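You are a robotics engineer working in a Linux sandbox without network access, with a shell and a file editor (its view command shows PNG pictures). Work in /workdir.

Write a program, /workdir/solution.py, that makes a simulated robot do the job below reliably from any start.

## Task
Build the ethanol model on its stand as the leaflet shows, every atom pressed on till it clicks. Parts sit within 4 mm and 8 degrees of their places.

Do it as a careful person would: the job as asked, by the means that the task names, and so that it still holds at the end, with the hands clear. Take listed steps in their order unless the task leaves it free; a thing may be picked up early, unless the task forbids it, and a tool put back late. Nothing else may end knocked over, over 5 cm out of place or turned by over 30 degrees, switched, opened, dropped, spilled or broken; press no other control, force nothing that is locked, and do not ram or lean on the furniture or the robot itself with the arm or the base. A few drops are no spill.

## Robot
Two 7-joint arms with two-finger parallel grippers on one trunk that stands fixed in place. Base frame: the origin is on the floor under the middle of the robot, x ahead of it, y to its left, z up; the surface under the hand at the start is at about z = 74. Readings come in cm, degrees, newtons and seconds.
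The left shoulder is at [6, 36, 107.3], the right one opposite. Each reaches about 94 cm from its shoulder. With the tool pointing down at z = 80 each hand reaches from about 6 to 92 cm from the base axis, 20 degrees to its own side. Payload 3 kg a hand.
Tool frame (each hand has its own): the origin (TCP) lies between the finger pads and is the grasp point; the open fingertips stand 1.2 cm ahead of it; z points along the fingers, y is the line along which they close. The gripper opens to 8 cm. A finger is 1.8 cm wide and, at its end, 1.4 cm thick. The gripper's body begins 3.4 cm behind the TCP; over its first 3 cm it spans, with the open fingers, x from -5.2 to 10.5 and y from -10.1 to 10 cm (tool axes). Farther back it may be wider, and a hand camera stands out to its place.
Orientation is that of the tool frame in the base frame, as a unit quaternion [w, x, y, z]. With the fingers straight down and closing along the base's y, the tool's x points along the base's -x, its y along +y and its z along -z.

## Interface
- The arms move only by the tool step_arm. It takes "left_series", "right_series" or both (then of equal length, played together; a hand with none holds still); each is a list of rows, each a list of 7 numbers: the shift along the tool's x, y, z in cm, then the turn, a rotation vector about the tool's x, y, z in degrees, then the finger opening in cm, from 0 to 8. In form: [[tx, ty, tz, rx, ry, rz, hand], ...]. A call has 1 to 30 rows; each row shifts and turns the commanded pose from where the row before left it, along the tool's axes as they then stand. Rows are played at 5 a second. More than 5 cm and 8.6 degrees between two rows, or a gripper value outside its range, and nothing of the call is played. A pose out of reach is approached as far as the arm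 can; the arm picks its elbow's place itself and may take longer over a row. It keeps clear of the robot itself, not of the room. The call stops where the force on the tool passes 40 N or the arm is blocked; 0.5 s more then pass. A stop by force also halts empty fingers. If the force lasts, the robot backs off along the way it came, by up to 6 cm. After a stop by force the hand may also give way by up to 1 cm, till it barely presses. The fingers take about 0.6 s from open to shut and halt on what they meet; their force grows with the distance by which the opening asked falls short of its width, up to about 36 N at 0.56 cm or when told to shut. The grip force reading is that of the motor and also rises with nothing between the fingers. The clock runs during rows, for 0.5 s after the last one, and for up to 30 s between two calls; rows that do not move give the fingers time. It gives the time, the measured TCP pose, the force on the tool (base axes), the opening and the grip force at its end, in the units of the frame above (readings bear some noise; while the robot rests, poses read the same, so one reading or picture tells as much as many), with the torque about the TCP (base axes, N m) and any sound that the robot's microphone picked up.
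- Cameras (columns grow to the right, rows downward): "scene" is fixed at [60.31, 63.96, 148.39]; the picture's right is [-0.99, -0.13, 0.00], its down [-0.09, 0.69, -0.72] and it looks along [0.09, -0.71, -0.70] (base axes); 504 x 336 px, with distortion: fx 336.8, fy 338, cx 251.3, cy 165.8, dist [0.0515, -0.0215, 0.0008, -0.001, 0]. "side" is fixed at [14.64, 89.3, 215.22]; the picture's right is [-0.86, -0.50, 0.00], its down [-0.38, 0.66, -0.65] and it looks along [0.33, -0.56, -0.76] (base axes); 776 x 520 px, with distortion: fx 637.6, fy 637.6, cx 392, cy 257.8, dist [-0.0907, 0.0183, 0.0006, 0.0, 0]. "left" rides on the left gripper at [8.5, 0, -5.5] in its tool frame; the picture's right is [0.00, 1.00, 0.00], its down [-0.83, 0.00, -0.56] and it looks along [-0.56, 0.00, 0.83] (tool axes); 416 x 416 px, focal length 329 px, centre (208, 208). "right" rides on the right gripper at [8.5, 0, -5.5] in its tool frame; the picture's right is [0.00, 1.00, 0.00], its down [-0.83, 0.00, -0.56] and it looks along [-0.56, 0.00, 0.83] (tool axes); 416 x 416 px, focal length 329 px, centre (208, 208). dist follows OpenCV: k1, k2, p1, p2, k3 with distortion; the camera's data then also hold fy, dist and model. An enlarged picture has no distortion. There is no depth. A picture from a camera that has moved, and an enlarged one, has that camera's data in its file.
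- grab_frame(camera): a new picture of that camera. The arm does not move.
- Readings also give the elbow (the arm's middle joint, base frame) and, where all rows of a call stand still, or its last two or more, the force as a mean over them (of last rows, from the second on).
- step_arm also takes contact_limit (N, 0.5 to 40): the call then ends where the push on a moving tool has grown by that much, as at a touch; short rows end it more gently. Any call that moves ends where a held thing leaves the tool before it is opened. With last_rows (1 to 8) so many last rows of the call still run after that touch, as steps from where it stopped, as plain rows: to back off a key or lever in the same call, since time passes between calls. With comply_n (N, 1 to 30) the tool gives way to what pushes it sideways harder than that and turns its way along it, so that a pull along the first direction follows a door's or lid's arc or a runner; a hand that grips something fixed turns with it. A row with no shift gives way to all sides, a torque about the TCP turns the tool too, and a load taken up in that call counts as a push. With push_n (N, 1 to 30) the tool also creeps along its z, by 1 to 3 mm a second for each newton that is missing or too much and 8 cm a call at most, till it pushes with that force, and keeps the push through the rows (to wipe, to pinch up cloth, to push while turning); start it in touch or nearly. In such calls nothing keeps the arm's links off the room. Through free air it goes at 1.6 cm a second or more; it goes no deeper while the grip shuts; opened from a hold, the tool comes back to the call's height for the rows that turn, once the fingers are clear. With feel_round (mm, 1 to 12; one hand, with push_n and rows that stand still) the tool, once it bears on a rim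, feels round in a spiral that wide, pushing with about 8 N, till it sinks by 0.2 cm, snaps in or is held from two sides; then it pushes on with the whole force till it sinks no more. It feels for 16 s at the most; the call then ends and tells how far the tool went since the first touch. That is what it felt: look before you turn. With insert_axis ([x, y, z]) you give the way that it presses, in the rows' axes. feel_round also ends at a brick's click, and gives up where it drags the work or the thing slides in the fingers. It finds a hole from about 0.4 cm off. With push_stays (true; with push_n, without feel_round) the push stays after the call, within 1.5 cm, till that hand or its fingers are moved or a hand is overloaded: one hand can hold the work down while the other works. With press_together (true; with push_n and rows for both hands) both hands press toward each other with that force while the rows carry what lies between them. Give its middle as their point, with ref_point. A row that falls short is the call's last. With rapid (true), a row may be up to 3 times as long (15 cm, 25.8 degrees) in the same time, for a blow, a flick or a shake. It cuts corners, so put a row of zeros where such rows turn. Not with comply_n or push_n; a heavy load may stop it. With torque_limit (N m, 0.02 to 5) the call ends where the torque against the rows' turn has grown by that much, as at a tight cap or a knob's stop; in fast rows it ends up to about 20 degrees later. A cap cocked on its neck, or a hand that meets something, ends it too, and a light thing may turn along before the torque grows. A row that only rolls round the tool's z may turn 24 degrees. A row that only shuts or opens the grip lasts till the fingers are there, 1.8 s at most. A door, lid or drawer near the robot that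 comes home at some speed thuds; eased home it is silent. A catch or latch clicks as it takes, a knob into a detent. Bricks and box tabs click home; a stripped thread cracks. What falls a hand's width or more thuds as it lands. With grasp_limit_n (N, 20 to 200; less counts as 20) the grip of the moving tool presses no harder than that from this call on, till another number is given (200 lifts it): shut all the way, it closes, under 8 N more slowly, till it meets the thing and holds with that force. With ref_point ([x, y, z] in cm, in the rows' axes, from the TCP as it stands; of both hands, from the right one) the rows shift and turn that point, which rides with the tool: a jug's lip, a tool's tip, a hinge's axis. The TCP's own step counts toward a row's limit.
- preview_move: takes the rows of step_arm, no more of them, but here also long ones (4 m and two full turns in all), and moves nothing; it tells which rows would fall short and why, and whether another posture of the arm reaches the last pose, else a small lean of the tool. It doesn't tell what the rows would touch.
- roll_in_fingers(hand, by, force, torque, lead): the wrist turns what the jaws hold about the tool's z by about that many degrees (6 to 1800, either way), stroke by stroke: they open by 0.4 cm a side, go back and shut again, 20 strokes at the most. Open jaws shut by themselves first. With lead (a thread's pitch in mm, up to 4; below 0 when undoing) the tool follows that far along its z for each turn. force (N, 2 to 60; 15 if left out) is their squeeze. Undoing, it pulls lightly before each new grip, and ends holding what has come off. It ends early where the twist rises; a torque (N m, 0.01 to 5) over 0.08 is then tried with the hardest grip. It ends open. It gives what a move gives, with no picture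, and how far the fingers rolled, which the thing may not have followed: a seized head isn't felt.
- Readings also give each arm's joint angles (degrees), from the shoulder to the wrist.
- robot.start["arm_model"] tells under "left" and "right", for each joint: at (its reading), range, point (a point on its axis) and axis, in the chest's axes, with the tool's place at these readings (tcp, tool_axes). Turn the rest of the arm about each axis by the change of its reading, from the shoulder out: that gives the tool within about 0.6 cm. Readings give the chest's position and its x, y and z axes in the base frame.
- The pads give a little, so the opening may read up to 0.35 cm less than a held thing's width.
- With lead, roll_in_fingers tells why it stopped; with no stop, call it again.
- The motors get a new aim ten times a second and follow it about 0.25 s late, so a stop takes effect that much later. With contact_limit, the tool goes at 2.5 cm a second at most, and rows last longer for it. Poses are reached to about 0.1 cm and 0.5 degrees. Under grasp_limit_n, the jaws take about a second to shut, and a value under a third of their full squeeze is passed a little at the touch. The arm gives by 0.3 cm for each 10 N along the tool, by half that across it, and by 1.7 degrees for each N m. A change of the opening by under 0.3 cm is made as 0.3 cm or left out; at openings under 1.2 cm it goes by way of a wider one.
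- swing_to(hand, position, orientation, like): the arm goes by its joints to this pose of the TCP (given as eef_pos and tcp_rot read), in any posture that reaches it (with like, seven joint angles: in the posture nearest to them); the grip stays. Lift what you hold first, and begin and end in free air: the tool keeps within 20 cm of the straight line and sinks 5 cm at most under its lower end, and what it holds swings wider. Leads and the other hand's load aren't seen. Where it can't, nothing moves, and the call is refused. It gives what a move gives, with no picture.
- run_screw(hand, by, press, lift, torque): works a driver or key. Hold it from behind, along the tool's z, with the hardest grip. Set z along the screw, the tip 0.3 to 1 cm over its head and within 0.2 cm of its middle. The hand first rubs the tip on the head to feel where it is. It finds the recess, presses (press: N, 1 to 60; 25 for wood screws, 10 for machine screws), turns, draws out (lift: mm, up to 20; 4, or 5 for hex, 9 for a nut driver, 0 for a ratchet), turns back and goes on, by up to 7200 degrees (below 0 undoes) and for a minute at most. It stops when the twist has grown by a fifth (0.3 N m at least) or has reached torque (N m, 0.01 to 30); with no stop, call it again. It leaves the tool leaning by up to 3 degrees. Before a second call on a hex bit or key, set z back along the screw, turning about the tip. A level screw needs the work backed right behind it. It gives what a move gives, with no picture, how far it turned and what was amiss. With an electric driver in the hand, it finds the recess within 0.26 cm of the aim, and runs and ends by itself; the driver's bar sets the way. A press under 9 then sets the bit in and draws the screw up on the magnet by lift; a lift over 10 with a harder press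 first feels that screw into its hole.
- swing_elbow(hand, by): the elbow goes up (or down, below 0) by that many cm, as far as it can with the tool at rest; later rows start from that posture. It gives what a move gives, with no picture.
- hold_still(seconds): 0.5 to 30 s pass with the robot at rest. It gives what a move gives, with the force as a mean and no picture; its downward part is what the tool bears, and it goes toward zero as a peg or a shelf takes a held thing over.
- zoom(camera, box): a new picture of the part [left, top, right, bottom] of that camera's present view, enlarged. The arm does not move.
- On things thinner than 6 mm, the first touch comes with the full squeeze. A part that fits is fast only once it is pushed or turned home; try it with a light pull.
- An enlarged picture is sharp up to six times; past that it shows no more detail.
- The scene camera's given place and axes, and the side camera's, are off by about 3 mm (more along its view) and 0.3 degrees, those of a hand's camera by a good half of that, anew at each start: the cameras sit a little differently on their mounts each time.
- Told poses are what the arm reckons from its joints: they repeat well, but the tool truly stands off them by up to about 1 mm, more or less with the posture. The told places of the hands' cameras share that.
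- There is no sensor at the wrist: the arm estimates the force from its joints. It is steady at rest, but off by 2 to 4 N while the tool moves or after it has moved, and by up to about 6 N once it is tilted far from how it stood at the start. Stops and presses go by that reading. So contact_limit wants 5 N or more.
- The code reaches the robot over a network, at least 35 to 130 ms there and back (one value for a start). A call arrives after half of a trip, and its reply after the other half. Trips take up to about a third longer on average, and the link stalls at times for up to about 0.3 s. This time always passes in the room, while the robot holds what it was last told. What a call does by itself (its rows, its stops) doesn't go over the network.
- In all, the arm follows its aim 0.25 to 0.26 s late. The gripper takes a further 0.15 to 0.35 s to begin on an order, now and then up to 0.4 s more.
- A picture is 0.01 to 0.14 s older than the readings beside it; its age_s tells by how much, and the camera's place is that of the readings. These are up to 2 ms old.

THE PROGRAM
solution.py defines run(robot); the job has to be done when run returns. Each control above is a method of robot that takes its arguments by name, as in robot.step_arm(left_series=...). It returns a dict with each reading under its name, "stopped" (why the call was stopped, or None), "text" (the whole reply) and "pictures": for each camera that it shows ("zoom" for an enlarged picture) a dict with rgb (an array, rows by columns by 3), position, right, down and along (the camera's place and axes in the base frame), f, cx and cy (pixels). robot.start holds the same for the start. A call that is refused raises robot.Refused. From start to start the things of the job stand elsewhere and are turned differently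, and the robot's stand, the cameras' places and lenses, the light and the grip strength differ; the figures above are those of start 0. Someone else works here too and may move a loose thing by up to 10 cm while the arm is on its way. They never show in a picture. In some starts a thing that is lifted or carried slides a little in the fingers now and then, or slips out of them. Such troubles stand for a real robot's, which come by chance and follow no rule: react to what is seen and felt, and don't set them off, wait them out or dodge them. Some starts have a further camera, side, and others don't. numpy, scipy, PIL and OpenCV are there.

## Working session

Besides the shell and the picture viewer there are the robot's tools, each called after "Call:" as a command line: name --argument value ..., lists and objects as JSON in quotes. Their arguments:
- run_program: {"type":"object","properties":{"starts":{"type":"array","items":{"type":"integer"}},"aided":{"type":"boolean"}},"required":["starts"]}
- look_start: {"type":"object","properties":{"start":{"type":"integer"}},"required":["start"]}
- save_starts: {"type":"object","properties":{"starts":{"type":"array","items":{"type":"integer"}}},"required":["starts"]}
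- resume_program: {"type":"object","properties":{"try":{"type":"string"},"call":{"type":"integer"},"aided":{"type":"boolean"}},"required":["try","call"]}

Start 0 reads:
clock: 0.0
left_eef_pos: [57.79, 29.03, 105.32]
left_tcp_rot: [0.0, 0.0, 1.0, 0.0]
left_wrist_force: [0.0, 0.0, 0.0]
left_torque: [0.0, 0.0, 0.0]
left_width: 8.0
left_finger_force: 0.0
left_joint angles: [4.9, -3.2, 2.8, 125.1, 0.2, 58.1, 7.5]
left_elbow: [12.39, 35.1, 139.31]
right_eef_pos: [64.33, -21.71, 109.22]
right_tcp_rot: [0.0, 0.0, 1.0, 0.0]
right_wrist_force: [0.0, 0.0, 0.0]
right_torque: [0.0, 0.0, 0.0]
right_width: 8.0
right_finger_force: 0.0
right_joint angles: [9.4, 8.3, 4.7, 104.8, -0.7, 66.9, 14.3]
right_elbow: [18.4, -33.32, 137.41]
chest position: [-0.01, -0.01, 107.31]
chest axes: [[1.0, -0.0002, 0.0], [0.0002, 1.0, 0.0], [0.0, 0.0, 1.0]]
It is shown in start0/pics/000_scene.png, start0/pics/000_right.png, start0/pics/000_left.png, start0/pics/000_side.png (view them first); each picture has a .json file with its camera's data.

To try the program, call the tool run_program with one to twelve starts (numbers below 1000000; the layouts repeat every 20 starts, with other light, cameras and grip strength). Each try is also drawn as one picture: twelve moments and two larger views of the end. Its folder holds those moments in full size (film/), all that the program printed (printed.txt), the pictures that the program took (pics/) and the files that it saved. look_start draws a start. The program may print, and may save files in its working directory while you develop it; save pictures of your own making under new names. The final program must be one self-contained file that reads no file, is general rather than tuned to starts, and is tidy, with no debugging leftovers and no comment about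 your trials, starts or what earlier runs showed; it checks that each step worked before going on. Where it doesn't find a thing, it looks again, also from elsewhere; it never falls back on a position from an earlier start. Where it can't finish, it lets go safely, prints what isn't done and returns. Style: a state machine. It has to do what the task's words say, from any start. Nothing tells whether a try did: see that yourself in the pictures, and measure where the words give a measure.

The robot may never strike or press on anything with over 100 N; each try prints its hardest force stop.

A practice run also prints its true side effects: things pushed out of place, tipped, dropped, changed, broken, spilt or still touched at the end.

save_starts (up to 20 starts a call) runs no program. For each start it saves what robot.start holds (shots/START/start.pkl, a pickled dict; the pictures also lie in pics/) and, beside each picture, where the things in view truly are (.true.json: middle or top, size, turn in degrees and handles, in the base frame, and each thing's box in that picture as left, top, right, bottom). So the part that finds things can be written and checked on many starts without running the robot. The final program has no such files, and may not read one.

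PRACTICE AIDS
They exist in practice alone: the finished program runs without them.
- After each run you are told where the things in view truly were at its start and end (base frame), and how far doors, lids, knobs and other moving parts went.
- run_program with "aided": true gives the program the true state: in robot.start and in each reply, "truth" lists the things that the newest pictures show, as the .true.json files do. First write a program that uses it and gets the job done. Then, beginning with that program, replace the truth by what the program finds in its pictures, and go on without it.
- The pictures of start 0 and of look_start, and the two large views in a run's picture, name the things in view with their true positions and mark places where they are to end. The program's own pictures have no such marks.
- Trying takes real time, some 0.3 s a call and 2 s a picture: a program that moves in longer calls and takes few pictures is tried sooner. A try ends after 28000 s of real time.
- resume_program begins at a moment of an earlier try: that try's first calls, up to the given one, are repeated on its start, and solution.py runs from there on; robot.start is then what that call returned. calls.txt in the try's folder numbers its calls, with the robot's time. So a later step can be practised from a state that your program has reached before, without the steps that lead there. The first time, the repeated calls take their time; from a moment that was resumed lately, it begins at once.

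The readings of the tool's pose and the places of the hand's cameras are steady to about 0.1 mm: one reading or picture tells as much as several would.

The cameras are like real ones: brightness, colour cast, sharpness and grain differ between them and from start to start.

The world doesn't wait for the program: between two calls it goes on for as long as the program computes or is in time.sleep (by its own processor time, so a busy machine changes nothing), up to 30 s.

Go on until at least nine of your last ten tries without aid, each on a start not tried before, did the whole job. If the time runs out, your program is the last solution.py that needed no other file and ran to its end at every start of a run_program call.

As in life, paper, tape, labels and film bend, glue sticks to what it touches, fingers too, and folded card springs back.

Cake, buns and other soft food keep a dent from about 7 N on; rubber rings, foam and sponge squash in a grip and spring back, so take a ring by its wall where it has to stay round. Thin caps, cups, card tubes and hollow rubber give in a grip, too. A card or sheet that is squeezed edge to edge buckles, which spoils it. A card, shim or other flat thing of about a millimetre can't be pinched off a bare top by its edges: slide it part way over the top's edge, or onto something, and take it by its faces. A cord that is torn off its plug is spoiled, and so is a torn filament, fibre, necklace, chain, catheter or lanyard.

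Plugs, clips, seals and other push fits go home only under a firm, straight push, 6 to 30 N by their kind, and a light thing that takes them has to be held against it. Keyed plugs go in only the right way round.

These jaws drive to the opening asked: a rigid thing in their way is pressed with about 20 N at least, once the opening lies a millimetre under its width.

```bash
cd /workdir && ls -laR . | head -60 && cat start0/pics/*.json && nproc && free -g && python -c "import cv2, numpy, scipy; print(cv2.__version__, numpy.__version__, scipy.__version__)"
```

```text
.:
total 16
drwxr-xr-x  4 agent agent 4096 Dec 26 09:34 .
drwxr-xr-x 22 root  root  4096 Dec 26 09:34 ..
drwxr-xr-x  2 agent agent 4096 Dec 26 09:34 pics
drwxr-xr-x  3 agent agent 4096 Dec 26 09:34 start0

./pics:
total 8
drwxr-xr-x 2 agent agent 4096 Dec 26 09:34 .
drwxr-xr-x 4 agent agent 4096 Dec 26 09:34 ..

./start0:
total 12
drwxr-xr-x 3 agent agent 4096 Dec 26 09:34 .
drwxr-xr-x 4 agent agent 4096 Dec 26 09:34 ..
drwxr-xr-x 2 agent agent 4096 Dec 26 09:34 pics

./start0/pics:
total 1300
drwxr-xr-x 2 agent agent   4096 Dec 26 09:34 .
drwxr-xr-x 3 agent agent   4096 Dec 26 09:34 ..
-rw-r--r-- 1 agent agent    193 Jan  1  1970 000_left.json
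-rw-r--r-- 1 agent agent 265963 Jan  1  1970 000_left.png
-rw-r--r-- 1 agent agent    194 Jan  1  1970 000_right.json
-rw-r--r-- 1 agent agent 253067 Jan  1  1970 000_right.png
-rw-r--r-- 1 agent agent    275 Jan  1  1970 000_scene.json
-rw-r--r-- 1 agent agent 231184 Jan  1  1970 000_scene.png
-rw-r--r-- 1 agent agent    270 Jan  1  1970 000_side.json
-rw-r--r-- 1 agent agent 550282 Jan  1  1970 000_side.png
{"position": [49.26, 29.1, 110.86], "right": [-0.001, 1.0, -0.0008], "down": [0.8264, 0.0013, 0.5631], "along": [0.5631, -0.0001, -0.8264], "f": 328.8, "cx": 208.0, "cy": 208.0, "age_s": 0.044}{"position": [55.79, -21.67, 114.7], "right": [-0.0011, 1.0, -0.001], "down": [0.8265, 0.0015, 0.5629], "along": [0.5629, -0.0002, -0.8265], "f": 328.8, "cx": 208.0, "cy": 208.0, "age_s": 0.048}{"position": [60.31, 63.96, 148.39], "right": [-0.9921, -0.1251, 0.0], "down": [-0.0874, 0.6929, -0.7157], "along": [0.0896, -0.7101, -0.6984], "f": 336.8, "cx": 251.3, "cy": 165.8, "fy": 338.0, "dist": [0.0515, -0.0215, 0.0008, -0.001, 0], "model": "radial", "age_s": 0.097}{"position": [14.64, 89.3, 215.22], "right": [-0.8637, -0.504, 0.0], "down": [-0.3833, 0.6569, -0.6493], "along": [0.3273, -0.5608, -0.7605], "f": 637.6, "cx": 392.0, "cy": 257.8, "fy": 637.6, "dist": [-0.0907, 0.0183, 0.0006, 0.0, 0], "model": "radial", "age_s": 0.078}2
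               total        used        free      shared  buff/cache   available
Mem:               3           0           3           0           0           3
Swap:              0           0           0
4.12.0 2.3.5 1.16.1
```

View /workdir/start0/pics/000_scene.png

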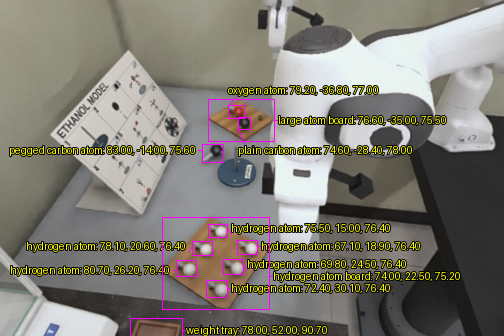

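View /workdir/start0/pics/000_right.png

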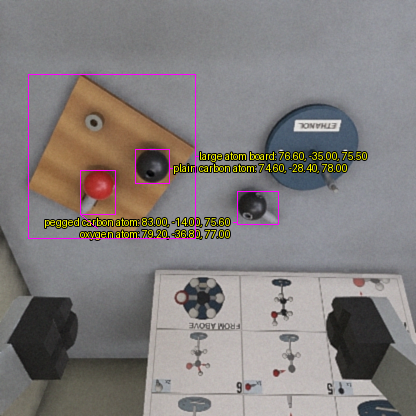

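View /workdir/start0/pics/000_left.png

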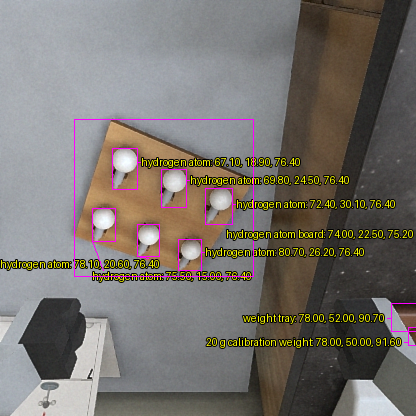

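View /workdir/start0/pics/000_side.png

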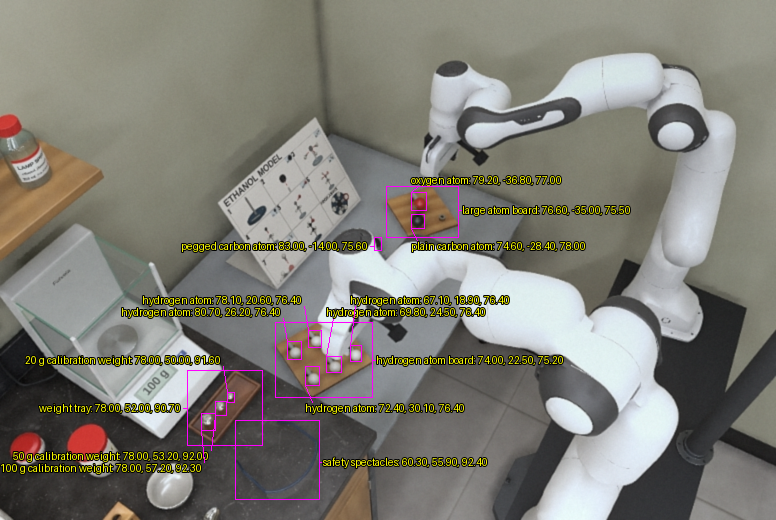

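Call:
save_starts --starts '[0,1,2,3,4,5,6,7,8,9,10,11,12,13,14,15,16,17,18,19]'

```text
shots/0: start.pkl, pics/000_scene.true.json, pics/000_right.true.json, pics/000_left.true.json, pics/000_side.true.json
shots/1: start.pkl, pics/000_scene.true.json, pics/000_right.true.json, pics/000_left.true.json, pics/000_side.true.json
shots/2: start.pkl, pics/000_scene.true.json, pics/000_right.true.json, pics/000_left.true.json, pics/000_side.true.json
shots/3: start.pkl, pics/000_scene.true.json, pics/000_right.true.json, pics/000_left.true.json, pics/000_side.true.json
shots/4: start.pkl, pics/000_scene.true.json, pics/000_right.true.json, pics/000_left.true.json, pics/000_side.true.json
shots/5: start.pkl, pics/000_scene.true.json, pics/000_right.true.json, pics/000_left.true.json, pics/000_side.true.json
shots/6: start.pkl, pics/000_scene.true.json, pics/000_right.true.json, pics/000_left.true.json, pics/000_side.true.json
shots/7: start.pkl, pics/000_scene.true.json, pics/000_right.true.json, pics/000_left.true.json, pics/000_side.true.json
shots/8: start.pkl, pics/000_scene.true.json, pics/000_right.true.json, pics/000_left.true.json, pics/000_side.true.json
shots/9: start.pkl, pics/000_scene.true.json, pics/000_right.true.json, pics/000_left.true.json, pics/000_side.true.json
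shots/10: start.pkl, pics/000_scene.true.json, pics/000_right.true.json, pics/000_left.true.json, pics/000_side.true.json
shots/11: start.pkl, pics/000_scene.true.json, pics/000_right.true.json, pics/000_left.true.json, pics/000_side.true.json
shots/12: start.pkl, pics/000_scene.true.json, pics/000_right.true.json, pics/000_left.true.json, pics/000_side.true.json
shots/13: start.pkl, pics/000_scene.true.json, pics/000_right.true.json, pics/000_left.true.json, pics/000_side.true.json
shots/14: start.pkl, pics/000_scene.true.json, pics/000_right.true.json, pics/000_left.true.json, pics/000_side.true.json
shots/15: start.pkl, pics/000_scene.true.json, pics/000_right.true.json, pics/000_left.true.json, pics/000_side.true.json
shots/16: start.pkl, pics/000_scene.true.json, pics/000_right.true.json, pics/000_left.true.json, pics/000_side.true.json
shots/17: start.pkl, pics/000_scene.true.json, pics/000_right.true.json, pics/000_left.true.json, pics/000_side.true.json
shots/18: start.pkl, pics/000_scene.true.json, pics/000_right.true.json, pics/000_left.true.json, pics/000_side.true.json
shots/19: start.pkl, pics/000_scene.true.json, pics/000_right.true.json, pics/000_left.true.json, pics/000_side.true.json
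```

```bash
cd /workdir && ls shots/0 shots/0/pics && cat shots/0/pics/000_scene.true.json && echo && cat shots/0/pics/000_right.true.json && python -c "
import pickle
s=pickle.load(open('shots/0/start.pkl','rb'))
for k,v in s.items():
    if k=='pictures':
        for c,p in v.items(): print(c,{a:(b if a!='rgb' else b.shape) for a,b in p.items()})
    else: print(k,repr(v))
"
```

```text
shots/0:
pics
start.pkl

shots/0/pics:
000_left.json
000_left.png
000_left.true.json
000_right.json
000_right.png
000_right.true.json
000_scene.json
000_scene.png
000_scene.true.json
000_side.json
000_side.png
000_side.true.json
{"time_s": 0.0, "things": [{"name": "plain carbon atom", "centre": [74.6, -28.4, 78.0], "size": [4.2, 4.2, 4.1], "yaw": -125.0, "tilt": 0, "foot_top_z": [76.0, 80.1], "box": [238, 117, 250, 129]}, {"name": "pegged carbon atom", "centre": [83.0, -14.0, 75.6], "size": [4.2, 4.2, 7.9], "yaw": -19.0, "tilt": 75, "foot_top_z": [71.8, 79.4], "box": [202, 144, 223, 162]}, {"name": "oxygen atom", "centre": [79.2, -36.8, 77.0], "size": [4.0, 4.0, 7.4], "yaw": -125.0, "tilt": 90, "foot_top_z": [75.0, 79.0], "box": [228, 105, 244, 118]}, {"name": "hydrogen atom", "centre": [72.4, 30.1, 76.4], "size": [2.8, 2.8, 5.4], "yaw": -115.0, "tilt": 90, "foot_top_z": [75.0, 77.8], "box": [206, 280, 227, 297]}, {"name": "hydrogen atom", "centre": [69.8, 24.5, 76.4], "size": [2.8, 2.8, 5.4], "yaw": -115.0, "tilt": 90, "foot_top_z": [75.0, 77.8], "box": [223, 259, 243, 274]}, {"name": "hydrogen atom", "centre": [67.1, 18.9, 76.4], "size": [2.8, 2.8, 5.4], "yaw": -115.0, "tilt": 90, "foot_top_z": [75.0, 77.8], "box": [237, 240, 257, 254]}, {"name": "hydrogen atom", "centre": [80.7, 26.2, 76.4], "size": [2.8, 2.8, 5.4], "yaw": -115.0, "tilt": 90, "foot_top_z": [75.0, 77.8], "box": [176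, 260, 196, 276]}, {"name": "hydrogen atom", "centre": [78.1, 20.6, 76.4], "size": [2.8, 2.8, 5.4], "yaw": -115.0, "tilt": 90, "foot_top_z": [75.0, 77.8], "box": [192, 241, 212, 255]}, {"name": "hydrogen atom", "centre": [75.5, 15.0, 76.4], "size": [2.8, 2.8, 5.4], "yaw": -115.0, "tilt": 90, "foot_top_z": [75.0, 77.8], "box": [208, 224, 227, 237]}, {"name": "safety spectacles", "centre": [60.3, 55.9, 92.4], "size": [14.7, 14.7, 4.8], "yaw": -100.0, "tilt": 0, "foot_top_z": [90.0, 94.8]}, {"name": "20 g calibration weight", "centre": [78.0, 50.0, 91.6], "size": [1.3, 1.3, 2.1], "yaw": -90.0, "tilt": 0, "foot_top_z": [90.5, 92.6]}, {"name": "weight tray", "centre": [78.0, 52.0, 90.7], "size": [16.0, 7.5, 1.4], "yaw": -90.0, "tilt": 0, "foot_top_z": [90.0, 91.4], "box": [130, 318, 182, 339]}, {"name": "50 g calibration weight", "centre": [78.0, 53.2, 92.0], "size": [1.8, 1.8, 2.9], "yaw": -90.0, "tilt": 0, "foot_top_z": [90.5, 93.4]}, {"name": "hydrogen atom board", "centre": [74.0, 22.5, 75.2], "size": [18.4, 18.4, 2.4], "yaw": -115.0, "tilt": 0, "foot_top_z": [74.0, 76.4], "box": [162, 217, 269, 309]}, {"name": "100 g calibration weight", "centre": [78.0, 57.2, 92.3], "size": [2.3, 2.3, 3.7], "yaw": -90.0, "tilt": 0, "foot_top_z": [90.5, 94.2]}, {"name": "large atom board", "centre": [76.6, -35.0, 75.5], "size": [16.0, 18.4, 3.0], "yaw": -125.0, "tilt": 0, "foot_top_z": [74.0, 77.0], "box": [208, 99, 274, 141]}]}
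{"time_s": 0.0, "things": [{"name": "plain carbon atom", "centre": [74.6, -28.4, 78.0], "size": [4.2, 4.2, 4.1], "yaw": -125.0, "tilt": 0, "foot_top_z": [76.0, 80.1], "box": [135, 149, 169, 183]}, {"name": "pegged carbon atom", "centre": [83.0, -14.0, 75.6], "size": [4.2, 4.2, 7.9], "yaw": -19.0, "tilt": 75, "foot_top_z": [71.8, 79.4], "box": [237, 191, 278, 224]}, {"name": "oxygen atom", "centre": [79.2, -36.8, 77.0], "size": [4.0, 4.0, 7.4], "yaw": -125.0, "tilt": 90, "foot_top_z": [75.0, 79.0], "box": [80, 170, 115, 214]}, {"name": "hydrogen atom", "centre": [72.4, 30.1, 76.4], "size": [2.8, 2.8, 5.4], "yaw": -115.0, "tilt": 90, "foot_top_z": [75.0, 77.8]}, {"name": "hydrogen atom", "centre": [69.8, 24.5, 76.4], "size": [2.8, 2.8, 5.4], "yaw": -115.0, "tilt": 90, "foot_top_z": [75.0, 77.8]}, {"name": "hydrogen atom", "centre": [67.1, 18.9, 76.4], "size": [2.8, 2.8, 5.4], "yaw": -115.0, "tilt": 90, "foot_top_z": [75.0, 77.8]}, {"name": "hydrogen atom", "centre": [80.7, 26.2, 76.4], "size": [2.8, 2.8, 5.4], "yaw": -115.0, "tilt": 90, "foot_top_z": [75.0, 77.8]}, {"name": "hydrogen atom", "centre": [78.1, 20.6, 76.4], "size": [2.8, 2.8, 5.4], "yaw": -115.0, "tilt": 90, "foot_top_z": [75.0, 77.8]}, {"name": "hydrogen atom", "centre": [75.5, 15.0, 76.4], "size": [2.8, 2.8, 5.4], "yaw": -115.0, "tilt": 90, "foot_top_z": [75.0, 77.8]}, {"name": "safety spectacles", "centre": [60.3, 55.9, 92.4], "size": [14.7, 14.7, 4.8], "yaw": -100.0, "tilt": 0, "foot_top_z": [90.0, 94.8]}, {"name": "20 g calibration weight", "centre": [78.0, 50.0, 91.6], "size": [1.3, 1.3, 2.1], "yaw": -90.0, "tilt": 0, "foot_top_z": [90.5, 92.6]}, {"name": "weight tray", "centre": [78.0, 52.0, 90.7], "size": [16.0, 7.5, 1.4], "yaw": -90.0, "tilt": 0, "foot_top_z": [90.0, 91.4]}, {"name": "50 g calibration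 weight", "centre": [78.0, 53.2, 92.0], "size": [1.8, 1.8, 2.9], "yaw": -90.0, "tilt": 0, "foot_top_z": [90.5, 93.4]}, {"name": "hydrogen atom board", "centre": [74.0, 22.5, 75.2], "size": [18.4, 18.4, 2.4], "yaw": -115.0, "tilt": 0, "foot_top_z": [74.0, 76.4]}, {"name": "100 g calibration weight", "centre": [78.0, 57.2, 92.3], "size": [2.3, 2.3, 3.7], "yaw": -90.0, "tilt": 0, "foot_top_z": [90.5, 94.2]}, {"name": "large atom board", "centre": [76.6, -35.0, 75.5], "size": [16.0, 18.4, 3.0], "yaw": -125.0, "tilt": 0, "foot_top_z": [74.0, 77.0], "box": [28, 74, 195, 238]}]}stopped None
text 'clock: 0.0\nleft_eef_pos: [57.79, 29.03, 105.32]\nleft_tcp_rot: [0.0, 0.0, 1.0, 0.0]\nleft_wrist_force: [0.0, 0.0, 0.0]\nleft_torque: [0.0, 0.0, 0.0]\nleft_width: 8.0\nleft_finger_force: 0.0\nleft_joint angles: [4.9, -3.2, 2.8, 125.1, 0.2, 58.1, 7.5]\nleft_elbow: [12.39, 35.1, 139.31]\nright_eef_pos: [64.33, -21.71, 109.22]\nright_tcp_rot: [0.0, 0.0, 1.0, 0.0]\nright_wrist_force: [0.0, 0.0, 0.0]\nright_torque: [0.0, 0.0, 0.0]\nright_width: 8.0\nright_finger_force: 0.0\nright_joint angles: [9.4, 8.3, 4.7, 104.8, -0.7, 66.9, 14.3]\nright_elbow: [18.4, -33.32, 137.41]\nchest position: [-0.01, -0.01, 107.31]\nchest axes: [[1.0, -0.0002, 0.0], [0.0002, 1.0, 0.0], [0.0, 0.0, 1.0]]'
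clock 0.0
left_eef_pos [57.79, 29.03, 105.32]
left_tcp_rot [0.0, 0.0, 1.0, 0.0]
left_wrist_force [0.0, 0.0, 0.0]
left_torque [0.0, 0.0, 0.0]
left_width 8.0
left_finger_force 0.0
left_joint angles [4.9, -3.2, 2.8, 125.1, 0.2, 58.1, 7.5]
left_elbow [12.39, 35.1, 139.31]
right_eef_pos [64.33, -21.71, 109.22]
right_tcp_rot [0.0, 0.0, 1.0, 0.0]
right_wrist_force [0.0, 0.0, 0.0]
right_torque [0.0, 0.0, 0.0]
right_width 8.0
right_finger_force 0.0
right_joint angles [9.4, 8.3, 4.7, 104.8, -0.7, 66.9, 14.3]
right_elbow [18.4, -33.32, 137.41]
chest position [-0.01, -0.01, 107.31]
chest axes [[1.0, -0.0002, 0.0], [0.0002, 1.0, 0.0], [0.0, 0.0, 1.0]]
scene {'position': array([ 60.31,  63.96, 148.39]), 'right': array([-0.9921, -0.1251,  0.    ]), 'down': array([-0.0874,  0.6929, -0.7157]), 'along': array([ 0.0896, -0.7101, -0.6984]), 'f': 336.8, 'cx': 251.3, 'cy': 165.8, 'fy': 338.0, 'dist': array([ 0.0515, -0.0215,  0.0008, -0.001 ,  0.    ]), 'model': 'radial', 'age_s': 0.097, 'rgb': (336, 504, 3)}
right {'position': array([ 55.79, -21.67, 114.7 ]), 'right': array([-0.0011,  1.    , -0.001 ]), 'down': array([0.8265, 0.0015, 0.5629]), 'along': array([ 5.629e-01, -2.000e-04, -8.265e-01]), 'f': 328.8, 'cx': 208.0, 'cy': 208.0, 'age_s': 0.048, 'rgb': (416, 416, 3)}
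left {'position': array([ 49.26,  29.1 , 110.86]), 'right': array([-1.e-03,  1.e+00, -8.e-04]), 'down': array([0.8264, 0.0013, 0.5631]), 'along': array([ 5.631e-01, -1.000e-04, -8.264e-01]), 'f': 328.8, 'cx': 208.0, 'cy': 208.0, 'age_s': 0.044, 'rgb': (416, 416, 3)}
side {'position': array([ 14.64,  89.3 , 215.22]), 'right': array([-0.8637, -0.504 ,  0.    ]), 'down': array([-0.3833,  0.6569, -0.6493]), 'along': array([ 0.3273, -0.5608, -0.7605]), 'f': 637.6, 'cx': 392.0, 'cy': 257.8, 'fy': 637.6, 'dist': array([-0.0907,  0.0183,  0.0006,  0.    ,  0.    ]), 'model': 'radial', 'age_s': 0.078, 'rgb': (520, 776, 3)}
arm_model {'left': {'at': [4.86, -3.16, 2.76, 125.05, 0.16, 58.07, 7.49], 'range': [[-164.0, 164.0], [-99.0, 99.0], [-164.0, 164.0], [6.0, 174.0], [-164.0, 164.0], [-33.0, 179.0], [-209.0, 119.0]], 'point': [[6.0, 36.0, 0.0], [6.0, 36.0, 0.0], [4.26, 36.15, 31.55], [12.43, 35.06, 32.01], [49.07, 30.19, 18.72], [49.07, 30.19, 18.72], [57.8, 29.04, 8.03]], 'axis': [[0.0, 0.0, -1.0], [0.0846, 0.9964, 0.0], [0.055, -0.0047, -0.9985], [0.1325, 0.9912, 0.0027], [-0.8417, 0.1111, 0.5283], [0.131, 0.9914, 0.0003], [-0.0006, -0.0002, 1.0]], 'slides': [False, False, False, False, False, False, False], 'tcp': [57.8, 29.04, -1.97], 'tool_axes': [[-1.0, 0.0006, -0.0006], [0.0006, 1.0, 0.0002], [0.0006, 0.0002, -1.0]]}, 'right': {'at': [9.35, 8.28, 4.67, 104.84, -0.73, 66.89, 14.29], 'range': [[-164.0, 164.0], [-99.0, 99.0], [-164.0, 164.0], [6.0, 174.0], [-164.0, 164.0], [-33.0, 179.0], [-209.0, 119.0]], 'point': [[6.0, -36.0, 0.0], [6.0, -36.0, 0.0], [10.49, -35.26, 31.27], [18.41, -33.27, 30.09], [55.81, -23.87, 22.61], [55.81, -23.87, 22.61], [64.34, -21.71, 11.91]], 'axis': [[0.0, 0.0, 1.0], [-0.1625, 0.9867, 0.0], [0.1421, 0.0234, 0.9896], [-0.2415, 0.9703, 0.0117], [0.8915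, 0.2267, -0.3923], [-0.2464, 0.9692, 0.0], [0.0002, 0.0, -1.0]], 'slides': [False, False, False, False, False, False, False], 'tcp': [64.34, -21.71, 1.91], 'tool_axes': [[-1.0, 0.0004, -0.0002], [0.0004, 1.0, 0.0], [0.0002, 0.0, -1.0]]}}
```

```bash
cd /workdir && mkdir -p dev && cat > dev/mont.py <<'EOF'
import pickle, numpy as np, cv2, json
for cam in ['scene','left','right','side']:
    ims=[]
    for i in range(20):
        s=pickle.load(open(f'shots/{i}/start.pkl','rb'))
        if cam not in s['pictures']: continue
        im=s['pictures'][cam]['rgb'][:,:,::-1].copy()
        if cam=='scene': im=cv2.resize(im,(504,336))
        if cam=='side': im=cv2.resize(im,(504,336))
        cv2.putText(im,str(i),(5,25),0,0.9,(0,255,255),2)
        ims.append(im)
    n=4 if cam in('scene','side') else 5
    while len(ims)%n: ims.append(ims[0]*0)
    cv2.imwrite(f'dev/m_{cam}.png',np.vstack([np.hstack(ims[i:i+n]) for i in range(0,len(ims),n)]))
for i in range(20):
    s=pickle.load(open(f'shots/{i}/start.pkl','rb'))
    print(i,s['left_eef_pos'],s['right_eef_pos'],s['chest position'],{c:(p['rgb'].shape,p['f']) for c,p in s['pictures'].items()}, s['pictures']['scene']['position'])
    seen=set()
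    for c in s['pictures']:
        for t in json.load(open(f'shots/{i}/pics/000_{c}.true.json'))['things']:
            k=(t['name'],tuple(t['centre']))
            if k in seen: continue
            seen.add(k)
            if 'atom' in t['name'] or 'stand' in t['name']:
                if t['name']=='hydrogen atom' and t['tilt']==90: continue
                print('    ',t['name'],t['centre'],t['size'],t['yaw'],t['tilt'])
EOF
python dev/mont.py
```

```text
0 [57.79, 29.03, 105.32] [64.33, -21.71, 109.22] [-0.01, -0.01, 107.31] {'scene': ((336, 504, 3), 336.8), 'right': ((416, 416, 3), 328.8), 'left': ((416, 416, 3), 328.8), 'side': ((520, 776, 3), 637.6)} [ 60.31  63.96 148.39]
     plain carbon atom [74.6, -28.4, 78.0] [4.2, 4.2, 4.1] -125.0 0
     pegged carbon atom [83.0, -14.0, 75.6] [4.2, 4.2, 7.9] -19.0 75
     oxygen atom [79.2, -36.8, 77.0] [4.0, 4.0, 7.4] -125.0 90
     hydrogen atom board [74.0, 22.5, 75.2] [18.4, 18.4, 2.4] -115.0 0
     large atom board [76.6, -35.0, 75.5] [16.0, 18.4, 3.0] -125.0 0
1 [57.37, 15.59, 104.48] [52.9, -34.13, 112.22] [-0.0, 0.0, 107.3] {'scene': ((336, 504, 3), 418.1), 'right': ((416, 416, 3), 328.8), 'left': ((416, 416, 3), 328.8), 'side': ((520, 776, 3), 637.6)} [ -5.66  18.89 163.38]
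     plain carbon atom [41.3, -45.4, 78.0] [4.2, 4.2, 4.1] -68.0 0
     pegged carbon atom [35.0, -59.2, 75.6] [4.2, 4.2, 7.9] 51.0 73
     oxygen atom [50.9, -46.0, 77.0] [4.0, 4.0, 7.4] -68.0 90
     hydrogen atom board [53.8, 13.0, 75.2] [18.4, 18.4, 2.4] -116.0 0
2 [57.68, 18.44, 112.3] [61.4, -22.34, 104.52] [0.0, 0.01, 107.32] {'scene': ((336, 504, 3), 447.7), 'right': ((416, 416, 3), 328.8), 'left': ((416, 416, 3), 328.8), 'side': ((520, 776, 3), 637.6)} [-17.    30.37 150.93]
     plain carbon atom [35.9, -29.5, 78.0] [4.2, 4.2, 4.1] -86.0 0
     pegged carbon atom [60.9, -22.4, 75.6] [4.2, 4.2, 7.9] 93.0 75
     oxygen atom [44.9, -33.0, 77.0] [4.0, 4.0, 7.4] -85.0 90
     large atom board [41.7, -33.2, 75.5] [16.0, 18.4, 3.0] -86.0 0
     hydrogen atom board [47.9, 20.8, 75.2] [18.4, 18.4, 2.4] -80.0 0
3 [60.1, 15.73, 112.99] [56.08, -23.85, 106.17] [-0.0, -0.0, 107.3] {'scene': ((336, 504, 3), 441.1), 'right': ((416, 416, 3), 328.8), 'left': ((416, 416, 3), 328.8), 'side': ((520, 776, 3), 637.6)} [  9.71  59.08 141.99]
     plain carbon atom [37.7, -35.6, 78.0] [4.2, 4.2, 4.1] -53.0 0
     pegged carbon atom [43.1, -14.2, 76.0] [4.2, 4.2, 7.9] -25.0 88
     oxygen atom [47.1, -33.7, 77.0] [4.0, 4.0, 7.4] -53.0 90
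     large atom board [44.6, -35.7, 75.5] [16.0, 18.4, 3.0] -53.0 0
     hydrogen atom board [43.8, 19.2, 75.2] [18.4, 18.4, 2.4] -117.0 0
4 [62.02, 27.09, 110.2] [50.8, -27.1, 103.25] [0.0, -0.02, 107.3] {'scene': ((336, 504, 3), 356.2), 'right': ((416, 416, 3), 328.8), 'left': ((416, 416, 3), 328.8), 'side': ((520, 776, 3), 560.3)} [ 87.91  44.68 151.69]
     plain carbon atom [53.2, -27.8, 78.0] [4.2, 4.2, 4.1] -87.0 0
     pegged carbon atom [47.7, -45.6, 75.6] [4.2, 4.2, 7.9] -88.0 73
     oxygen atom [62.1, -31.5, 77.0] [4.0, 4.0, 7.4] -87.0 90
     large atom board [58.9, -31.7, 75.5] [16.0, 18.4, 3.0] -87.0 0
     hydrogen atom board [52.9, 15.5, 75.2] [18.4, 18.4, 2.4] -82.0 0
5 [56.64, 15.87, 107.76] [54.49, -34.68, 105.16] [-0.0, 0.01, 107.3] {'scene': ((336, 504, 3), 424.0), 'right': ((416, 416, 3), 328.8), 'left': ((416, 416, 3), 328.8), 'side': ((520, 776, 3), 637.6)} [-12.97  29.05 148.25]
     plain carbon atom [40.3, -31.0, 78.0] [4.2, 4.2, 4.1] -70.0 0
     pegged carbon atom [32.5, -37.2, 75.6] [4.2, 4.2, 7.9] -122.0 73
     oxygen atom [49.9, -32.0, 77.0] [4.0, 4.0, 7.4] -70.0 90
     large atom board [46.9, -33.1, 75.5] [16.0, 18.4, 3.0] -70.0 0
     hydrogen atom board [39.3, 9.2, 75.2] [18.4, 18.4, 2.4] -56.0 0
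6 [56.15, 14.6, 113.78] [56.21, -33.65, 108.86] [0.01, -0.01, 107.29] {'scene': ((336, 504, 3), 326.1), 'right': ((416, 416, 3), 328.8), 'left': ((416, 416, 3), 328.8), 'side': ((520, 776, 3), 487.3)} [ 80.37  31.68 165.41]
     plain carbon atom [38.3, -33.9, 78.0] [4.2, 4.2, 4.1] -72.0 0
     pegged carbon atom [60.1, -22.5, 75.6] [4.2, 4.2, 7.9] -133.0 75
     oxygen atom [47.8, -35.3, 77.0] [4.0, 4.0, 7.4] -72.0 90
     large atom board [44.8, -36.3, 75.5] [16.0, 18.4, 3.0] -72.0 0
     hydrogen atom board [54.0, 17.1, 75.2] [18.4, 18.4, 2.4] -78.0 0
7 [50.82, 12.6, 112.15] [43.55, -30.1, 103.67] [0.0, -0.0, 107.3] {'scene': ((336, 504, 3), 356.0), 'right': ((416, 416, 3), 328.8), 'left': ((416, 416, 3), 328.8), 'side': ((520, 776, 3), 637.6)} [ 67.13  47.25 153.17]
     plain carbon atom [52.8, -36.5, 78.0] [4.2, 4.2, 4.1] -92.0 0
     pegged carbon atom [47.5, -23.8, 75.6] [4.2, 4.2, 7.9] 167.0 75
     oxygen atom [61.4, -41.1, 77.0] [4.0, 4.0, 7.4] -92.0 90
     large atom board [58.2, -40.9, 75.5] [16.0, 18.4, 3.0] -92.0 0
     hydrogen atom board [53.1, 8.2, 75.2] [18.4, 18.4, 2.4] -62.0 0
8 [40.82, 4.14, 106.44] [43.72, -34.89, 106.43] [-0.0, -0.01, 107.3] {'scene': ((336, 504, 3), 354.3), 'right': ((416, 416, 3), 328.8), 'left': ((416, 416, 3), 328.8), 'side': ((520, 776, 3), 637.6)} [ 80.88 -50.64 153.52]
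     plain carbon atom [34.0, -35.0, 78.0] [4.2, 4.2, 4.1] -103.0 0
     pegged carbon atom [56.7, -31.6, 75.6] [4.2, 4.2, 7.9] -37.0 75
     oxygen atom [41.4, -41.1, 77.0] [4.0, 4.0, 7.4] -103.0 90
     large atom board [38.3, -40.4, 75.5] [16.0, 18.4, 3.0] -103.0 0
     hydrogen atom board [46.3, 11.9, 75.2] [18.4, 18.4, 2.4] -57.0 0
9 [65.73, 22.4, 109.51] [52.29, -34.85, 109.85] [-0.03, 0.0, 107.3] {'scene': ((336, 504, 3), 441.8), 'right': ((416, 416, 3), 328.8), 'left': ((416, 416, 3), 328.8), 'side': ((520, 776, 3), 598.9)} [ 30.28  55.62 151.05]
     plain carbon atom [52.7, -35.9, 78.0] [4.2, 4.2, 4.1] -112.0 0
     pegged carbon atom [52.7, -22.2, 75.6] [4.2, 4.2, 7.9] -17.0 73
     oxygen atom [59.2, -43.1, 77.0] [4.0, 4.0, 7.4] -112.0 90
     large atom board [56.2, -41.9, 75.5] [16.0, 18.4, 3.0] -112.0 0
     hydrogen atom board [52.8, 16.5, 75.2] [18.4, 18.4, 2.4] -68.0 0
10 [63.8, 17.08, 106.3] [54.67, -30.95, 104.8] [-0.01, -0.01, 107.31] {'scene': ((336, 504, 3), 447.7), 'right': ((416, 416, 3), 328.8), 'left': ((416, 416, 3), 328.8), 'side': ((520, 776, 3), 449.4)} [ 33.44  55.   154.5 ]
     plain carbon atom [53.5, -31.7, 78.0] [4.2, 4.2, 4.1] -95.0 0
     pegged carbon atom [43.8, -19.4, 75.6] [4.2, 4.2, 7.9] -95.0 75
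     oxygen atom [61.8, -36.6, 77.0] [4.0, 4.0, 7.4] -94.0 90
     large atom board [58.6, -36.3, 75.5] [16.0, 18.4, 3.0] -95.0 0
     hydrogen atom board [39.7, 12.6, 75.2] [18.4, 18.4, 2.4] -128.0 0
11 [58.06, 24.91, 113.63] [55.07, -31.01, 105.51] [0.01, -0.01, 107.3] {'scene': ((336, 504, 3), 392.3), 'right': ((416, 416, 3), 328.8), 'left': ((416, 416, 3), 328.8), 'side': ((520, 776, 3), 526.4)} [ 22.38  51.1  148.48]
     plain carbon atom [51.5, -31.8, 78.0] [4.2, 4.2, 4.1] -113.0 0
     pegged carbon atom [45.5, -14.4, 75.6] [4.2, 4.2, 7.9] -109.0 73
     oxygen atom [57.8, -39.1, 77.0] [4.0, 4.0, 7.4] -113.0 90
     large atom board [54.9, -37.8, 75.5] [16.0, 18.4, 3.0] -113.0 0
12 [58.32, 33.16, 109.78] [61.54, -22.93, 110.17] [-0.01, -0.02, 107.3] {'scene': ((336, 504, 3), 447.7), 'right': ((416, 416, 3), 328.8), 'left': ((416, 416, 3), 328.8), 'side': ((520, 776, 3), 637.6)} [ 26.98  83.95 179.68]
     plain carbon atom [52.9, -25.4, 78.0] [4.2, 4.2, 4.1] -100.0 0
     pegged carbon atom [37.3, -20.5, 75.6] [4.2, 4.2, 7.9] -10.0 75
     oxygen atom [60.7, -31.1, 77.0] [4.0, 4.0, 7.4] -100.0 90
13 [67.89, 10.97, 103.25] [50.49, -46.03, 112.07] [0.01, 0.0, 107.31] {'scene': ((336, 504, 3), 317.3), 'right': ((416, 416, 3), 328.8), 'left': ((416, 416, 3), 328.8), 'side': ((520, 776, 3), 462.4)} [ 81.45 -43.7  164.48]
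     plain carbon atom [40.2, -41.8, 78.0] [4.2, 4.2, 4.1] -60.0 0
     pegged carbon atom [32.3, -25.3, 75.6] [4.2, 4.2, 7.9] -14.0 74
     oxygen atom [49.8, -41.1, 77.0] [4.0, 4.0, 7.4] -60.0 90
     hydrogen atom board [46.6, 9.9, 75.2] [18.4, 18.4, 2.4] -108.0 0
     large atom board [47.0, -42.7, 75.5] [16.0, 18.4, 3.0] -60.0 0
14 [57.67, 20.41, 107.55] [58.48, -30.12, 111.59] [0.02, -0.02, 107.29] {'scene': ((336, 504, 3), 393.4), 'right': ((416, 416, 3), 328.8), 'left': ((416, 416, 3), 328.8), 'side': ((520, 776, 3), 637.6)} [ 24.41  -8.36 178.89]
     plain carbon atom [33.3, -24.8, 78.0] [4.2, 4.2, 4.1] -116.0 0
     pegged carbon atom [22.8, -39.6, 75.6] [4.2, 4.2, 7.9] -116.0 73
     oxygen atom [39.3, -32.3, 77.0] [4.0, 4.0, 7.4] -116.0 90
15 [64.09, 16.43, 111.43] [49.15, -26.52, 105.19] [-0.0, 0.0, 107.28] {'scene': ((336, 504, 3), 342.8), 'right': ((416, 416, 3), 328.8), 'left': ((416, 416, 3), 328.8), 'side': ((520, 776, 3), 637.6)} [ 42.12  50.35 164.03]
     plain carbon atom [36.6, -31.0, 78.0] [4.2, 4.2, 4.1] -104.0 0
     pegged carbon atom [36.4, -15.4, 75.6] [4.2, 4.2, 7.9] -34.0 75
     oxygen atom [44.0, -37.2, 77.0] [4.0, 4.0, 7.4] -104.0 90
     large atom board [40.9, -36.4, 75.5] [16.0, 18.4, 3.0] -104.0 0
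     hydrogen atom board [52.6, 18.0, 75.2] [18.4, 18.4, 2.4] -62.0 0
16 [60.17, 20.07, 113.76] [58.31, -27.99, 107.04] [0.0, -0.0, 107.28] {'scene': ((336, 504, 3), 447.7), 'right': ((416, 416, 3), 328.8), 'left': ((416, 416, 3), 328.8), 'side': ((520, 776, 3), 637.6)} [ 41.15  91.07 172.76]
     plain carbon atom [32.4, -22.7, 78.0] [4.2, 4.2, 4.1] -96.0 0
     pegged carbon atom [56.5, -26.0, 75.6] [4.2, 4.2, 7.9] -157.0 75
     oxygen atom [40.6, -27.8, 77.0] [4.0, 4.0, 7.4] -96.0 90
17 [66.5, 17.19, 109.89] [53.8, -36.15, 108.27] [0.0, -0.03, 107.29] {'scene': ((336, 504, 3), 422.3), 'right': ((416, 416, 3), 328.8), 'left': ((416, 416, 3), 328.8), 'side': ((520, 776, 3), 521.6)} [ 30.86  51.63 139.59]
     plain carbon atom [63.7, -34.3, 78.0] [4.2, 4.2, 4.1] -69.0 0
     pegged carbon atom [70.2, -31.5, 76.6] [4.2, 4.2, 7.9] -100.0 75
     oxygen atom [73.3, -35.2, 77.0] [4.0, 4.0, 7.4] -69.0 90
     hydrogen atom board [69.7, 9.3, 75.2] [18.4, 18.4, 2.4] -102.0 0
     large atom board [70.3, -36.3, 75.5] [16.0, 18.4, 3.0] -69.0 0
18 [47.82, 8.19, 104.19] [43.76, -29.99, 110.13] [0.01, -0.0, 107.3] {'scene': ((336, 504, 3), 348.9), 'right': ((416, 416, 3), 328.8), 'left': ((416, 416, 3), 328.8), 'side': ((520, 776, 3), 637.6)} [ 90.77  45.92 147.67]
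     plain carbon atom [56.2, -39.8, 78.0] [4.2, 4.2, 4.1] -75.0 0
     pegged carbon atom [58.7, -25.0, 75.6] [4.2, 4.2, 7.9] 12.0 75
     oxygen atom [65.7, -41.6, 77.0] [4.0, 4.0, 7.4] -75.0 90
     hydrogen atom board [64.3, 12.9, 75.2] [18.4, 18.4, 2.4] -69.0 0
     large atom board [62.6, -42.4, 75.5] [16.0, 18.4, 3.0] -75.0 0
19 [47.43, 21.07, 109.13] [47.33, -23.5, 109.63] [-0.0, 0.0, 107.3] {'scene': ((336, 504, 3), 347.2), 'right': ((416, 416, 3), 328.8), 'left': ((416, 416, 3), 328.8), 'side': ((520, 776, 3), 586.6)} [ 74.8   57.15 151.44]
     plain carbon atom [59.5, -19.4, 78.0] [4.2, 4.2, 4.1] -118.0 0
     pegged carbon atom [72.3, -27.1, 76.2] [4.2, 4.2, 7.9] -97.0 61
     oxygen atom [65.2, -27.2, 77.0] [4.0, 4.0, 7.4] -117.0 90
     hydrogen atom board [62.0, 20.1, 75.2] [18.4, 18.4, 2.4] -82.0 0
     large atom board [62.4, -25.7, 75.5] [16.0, 18.4, 3.0] -118.0 0
```

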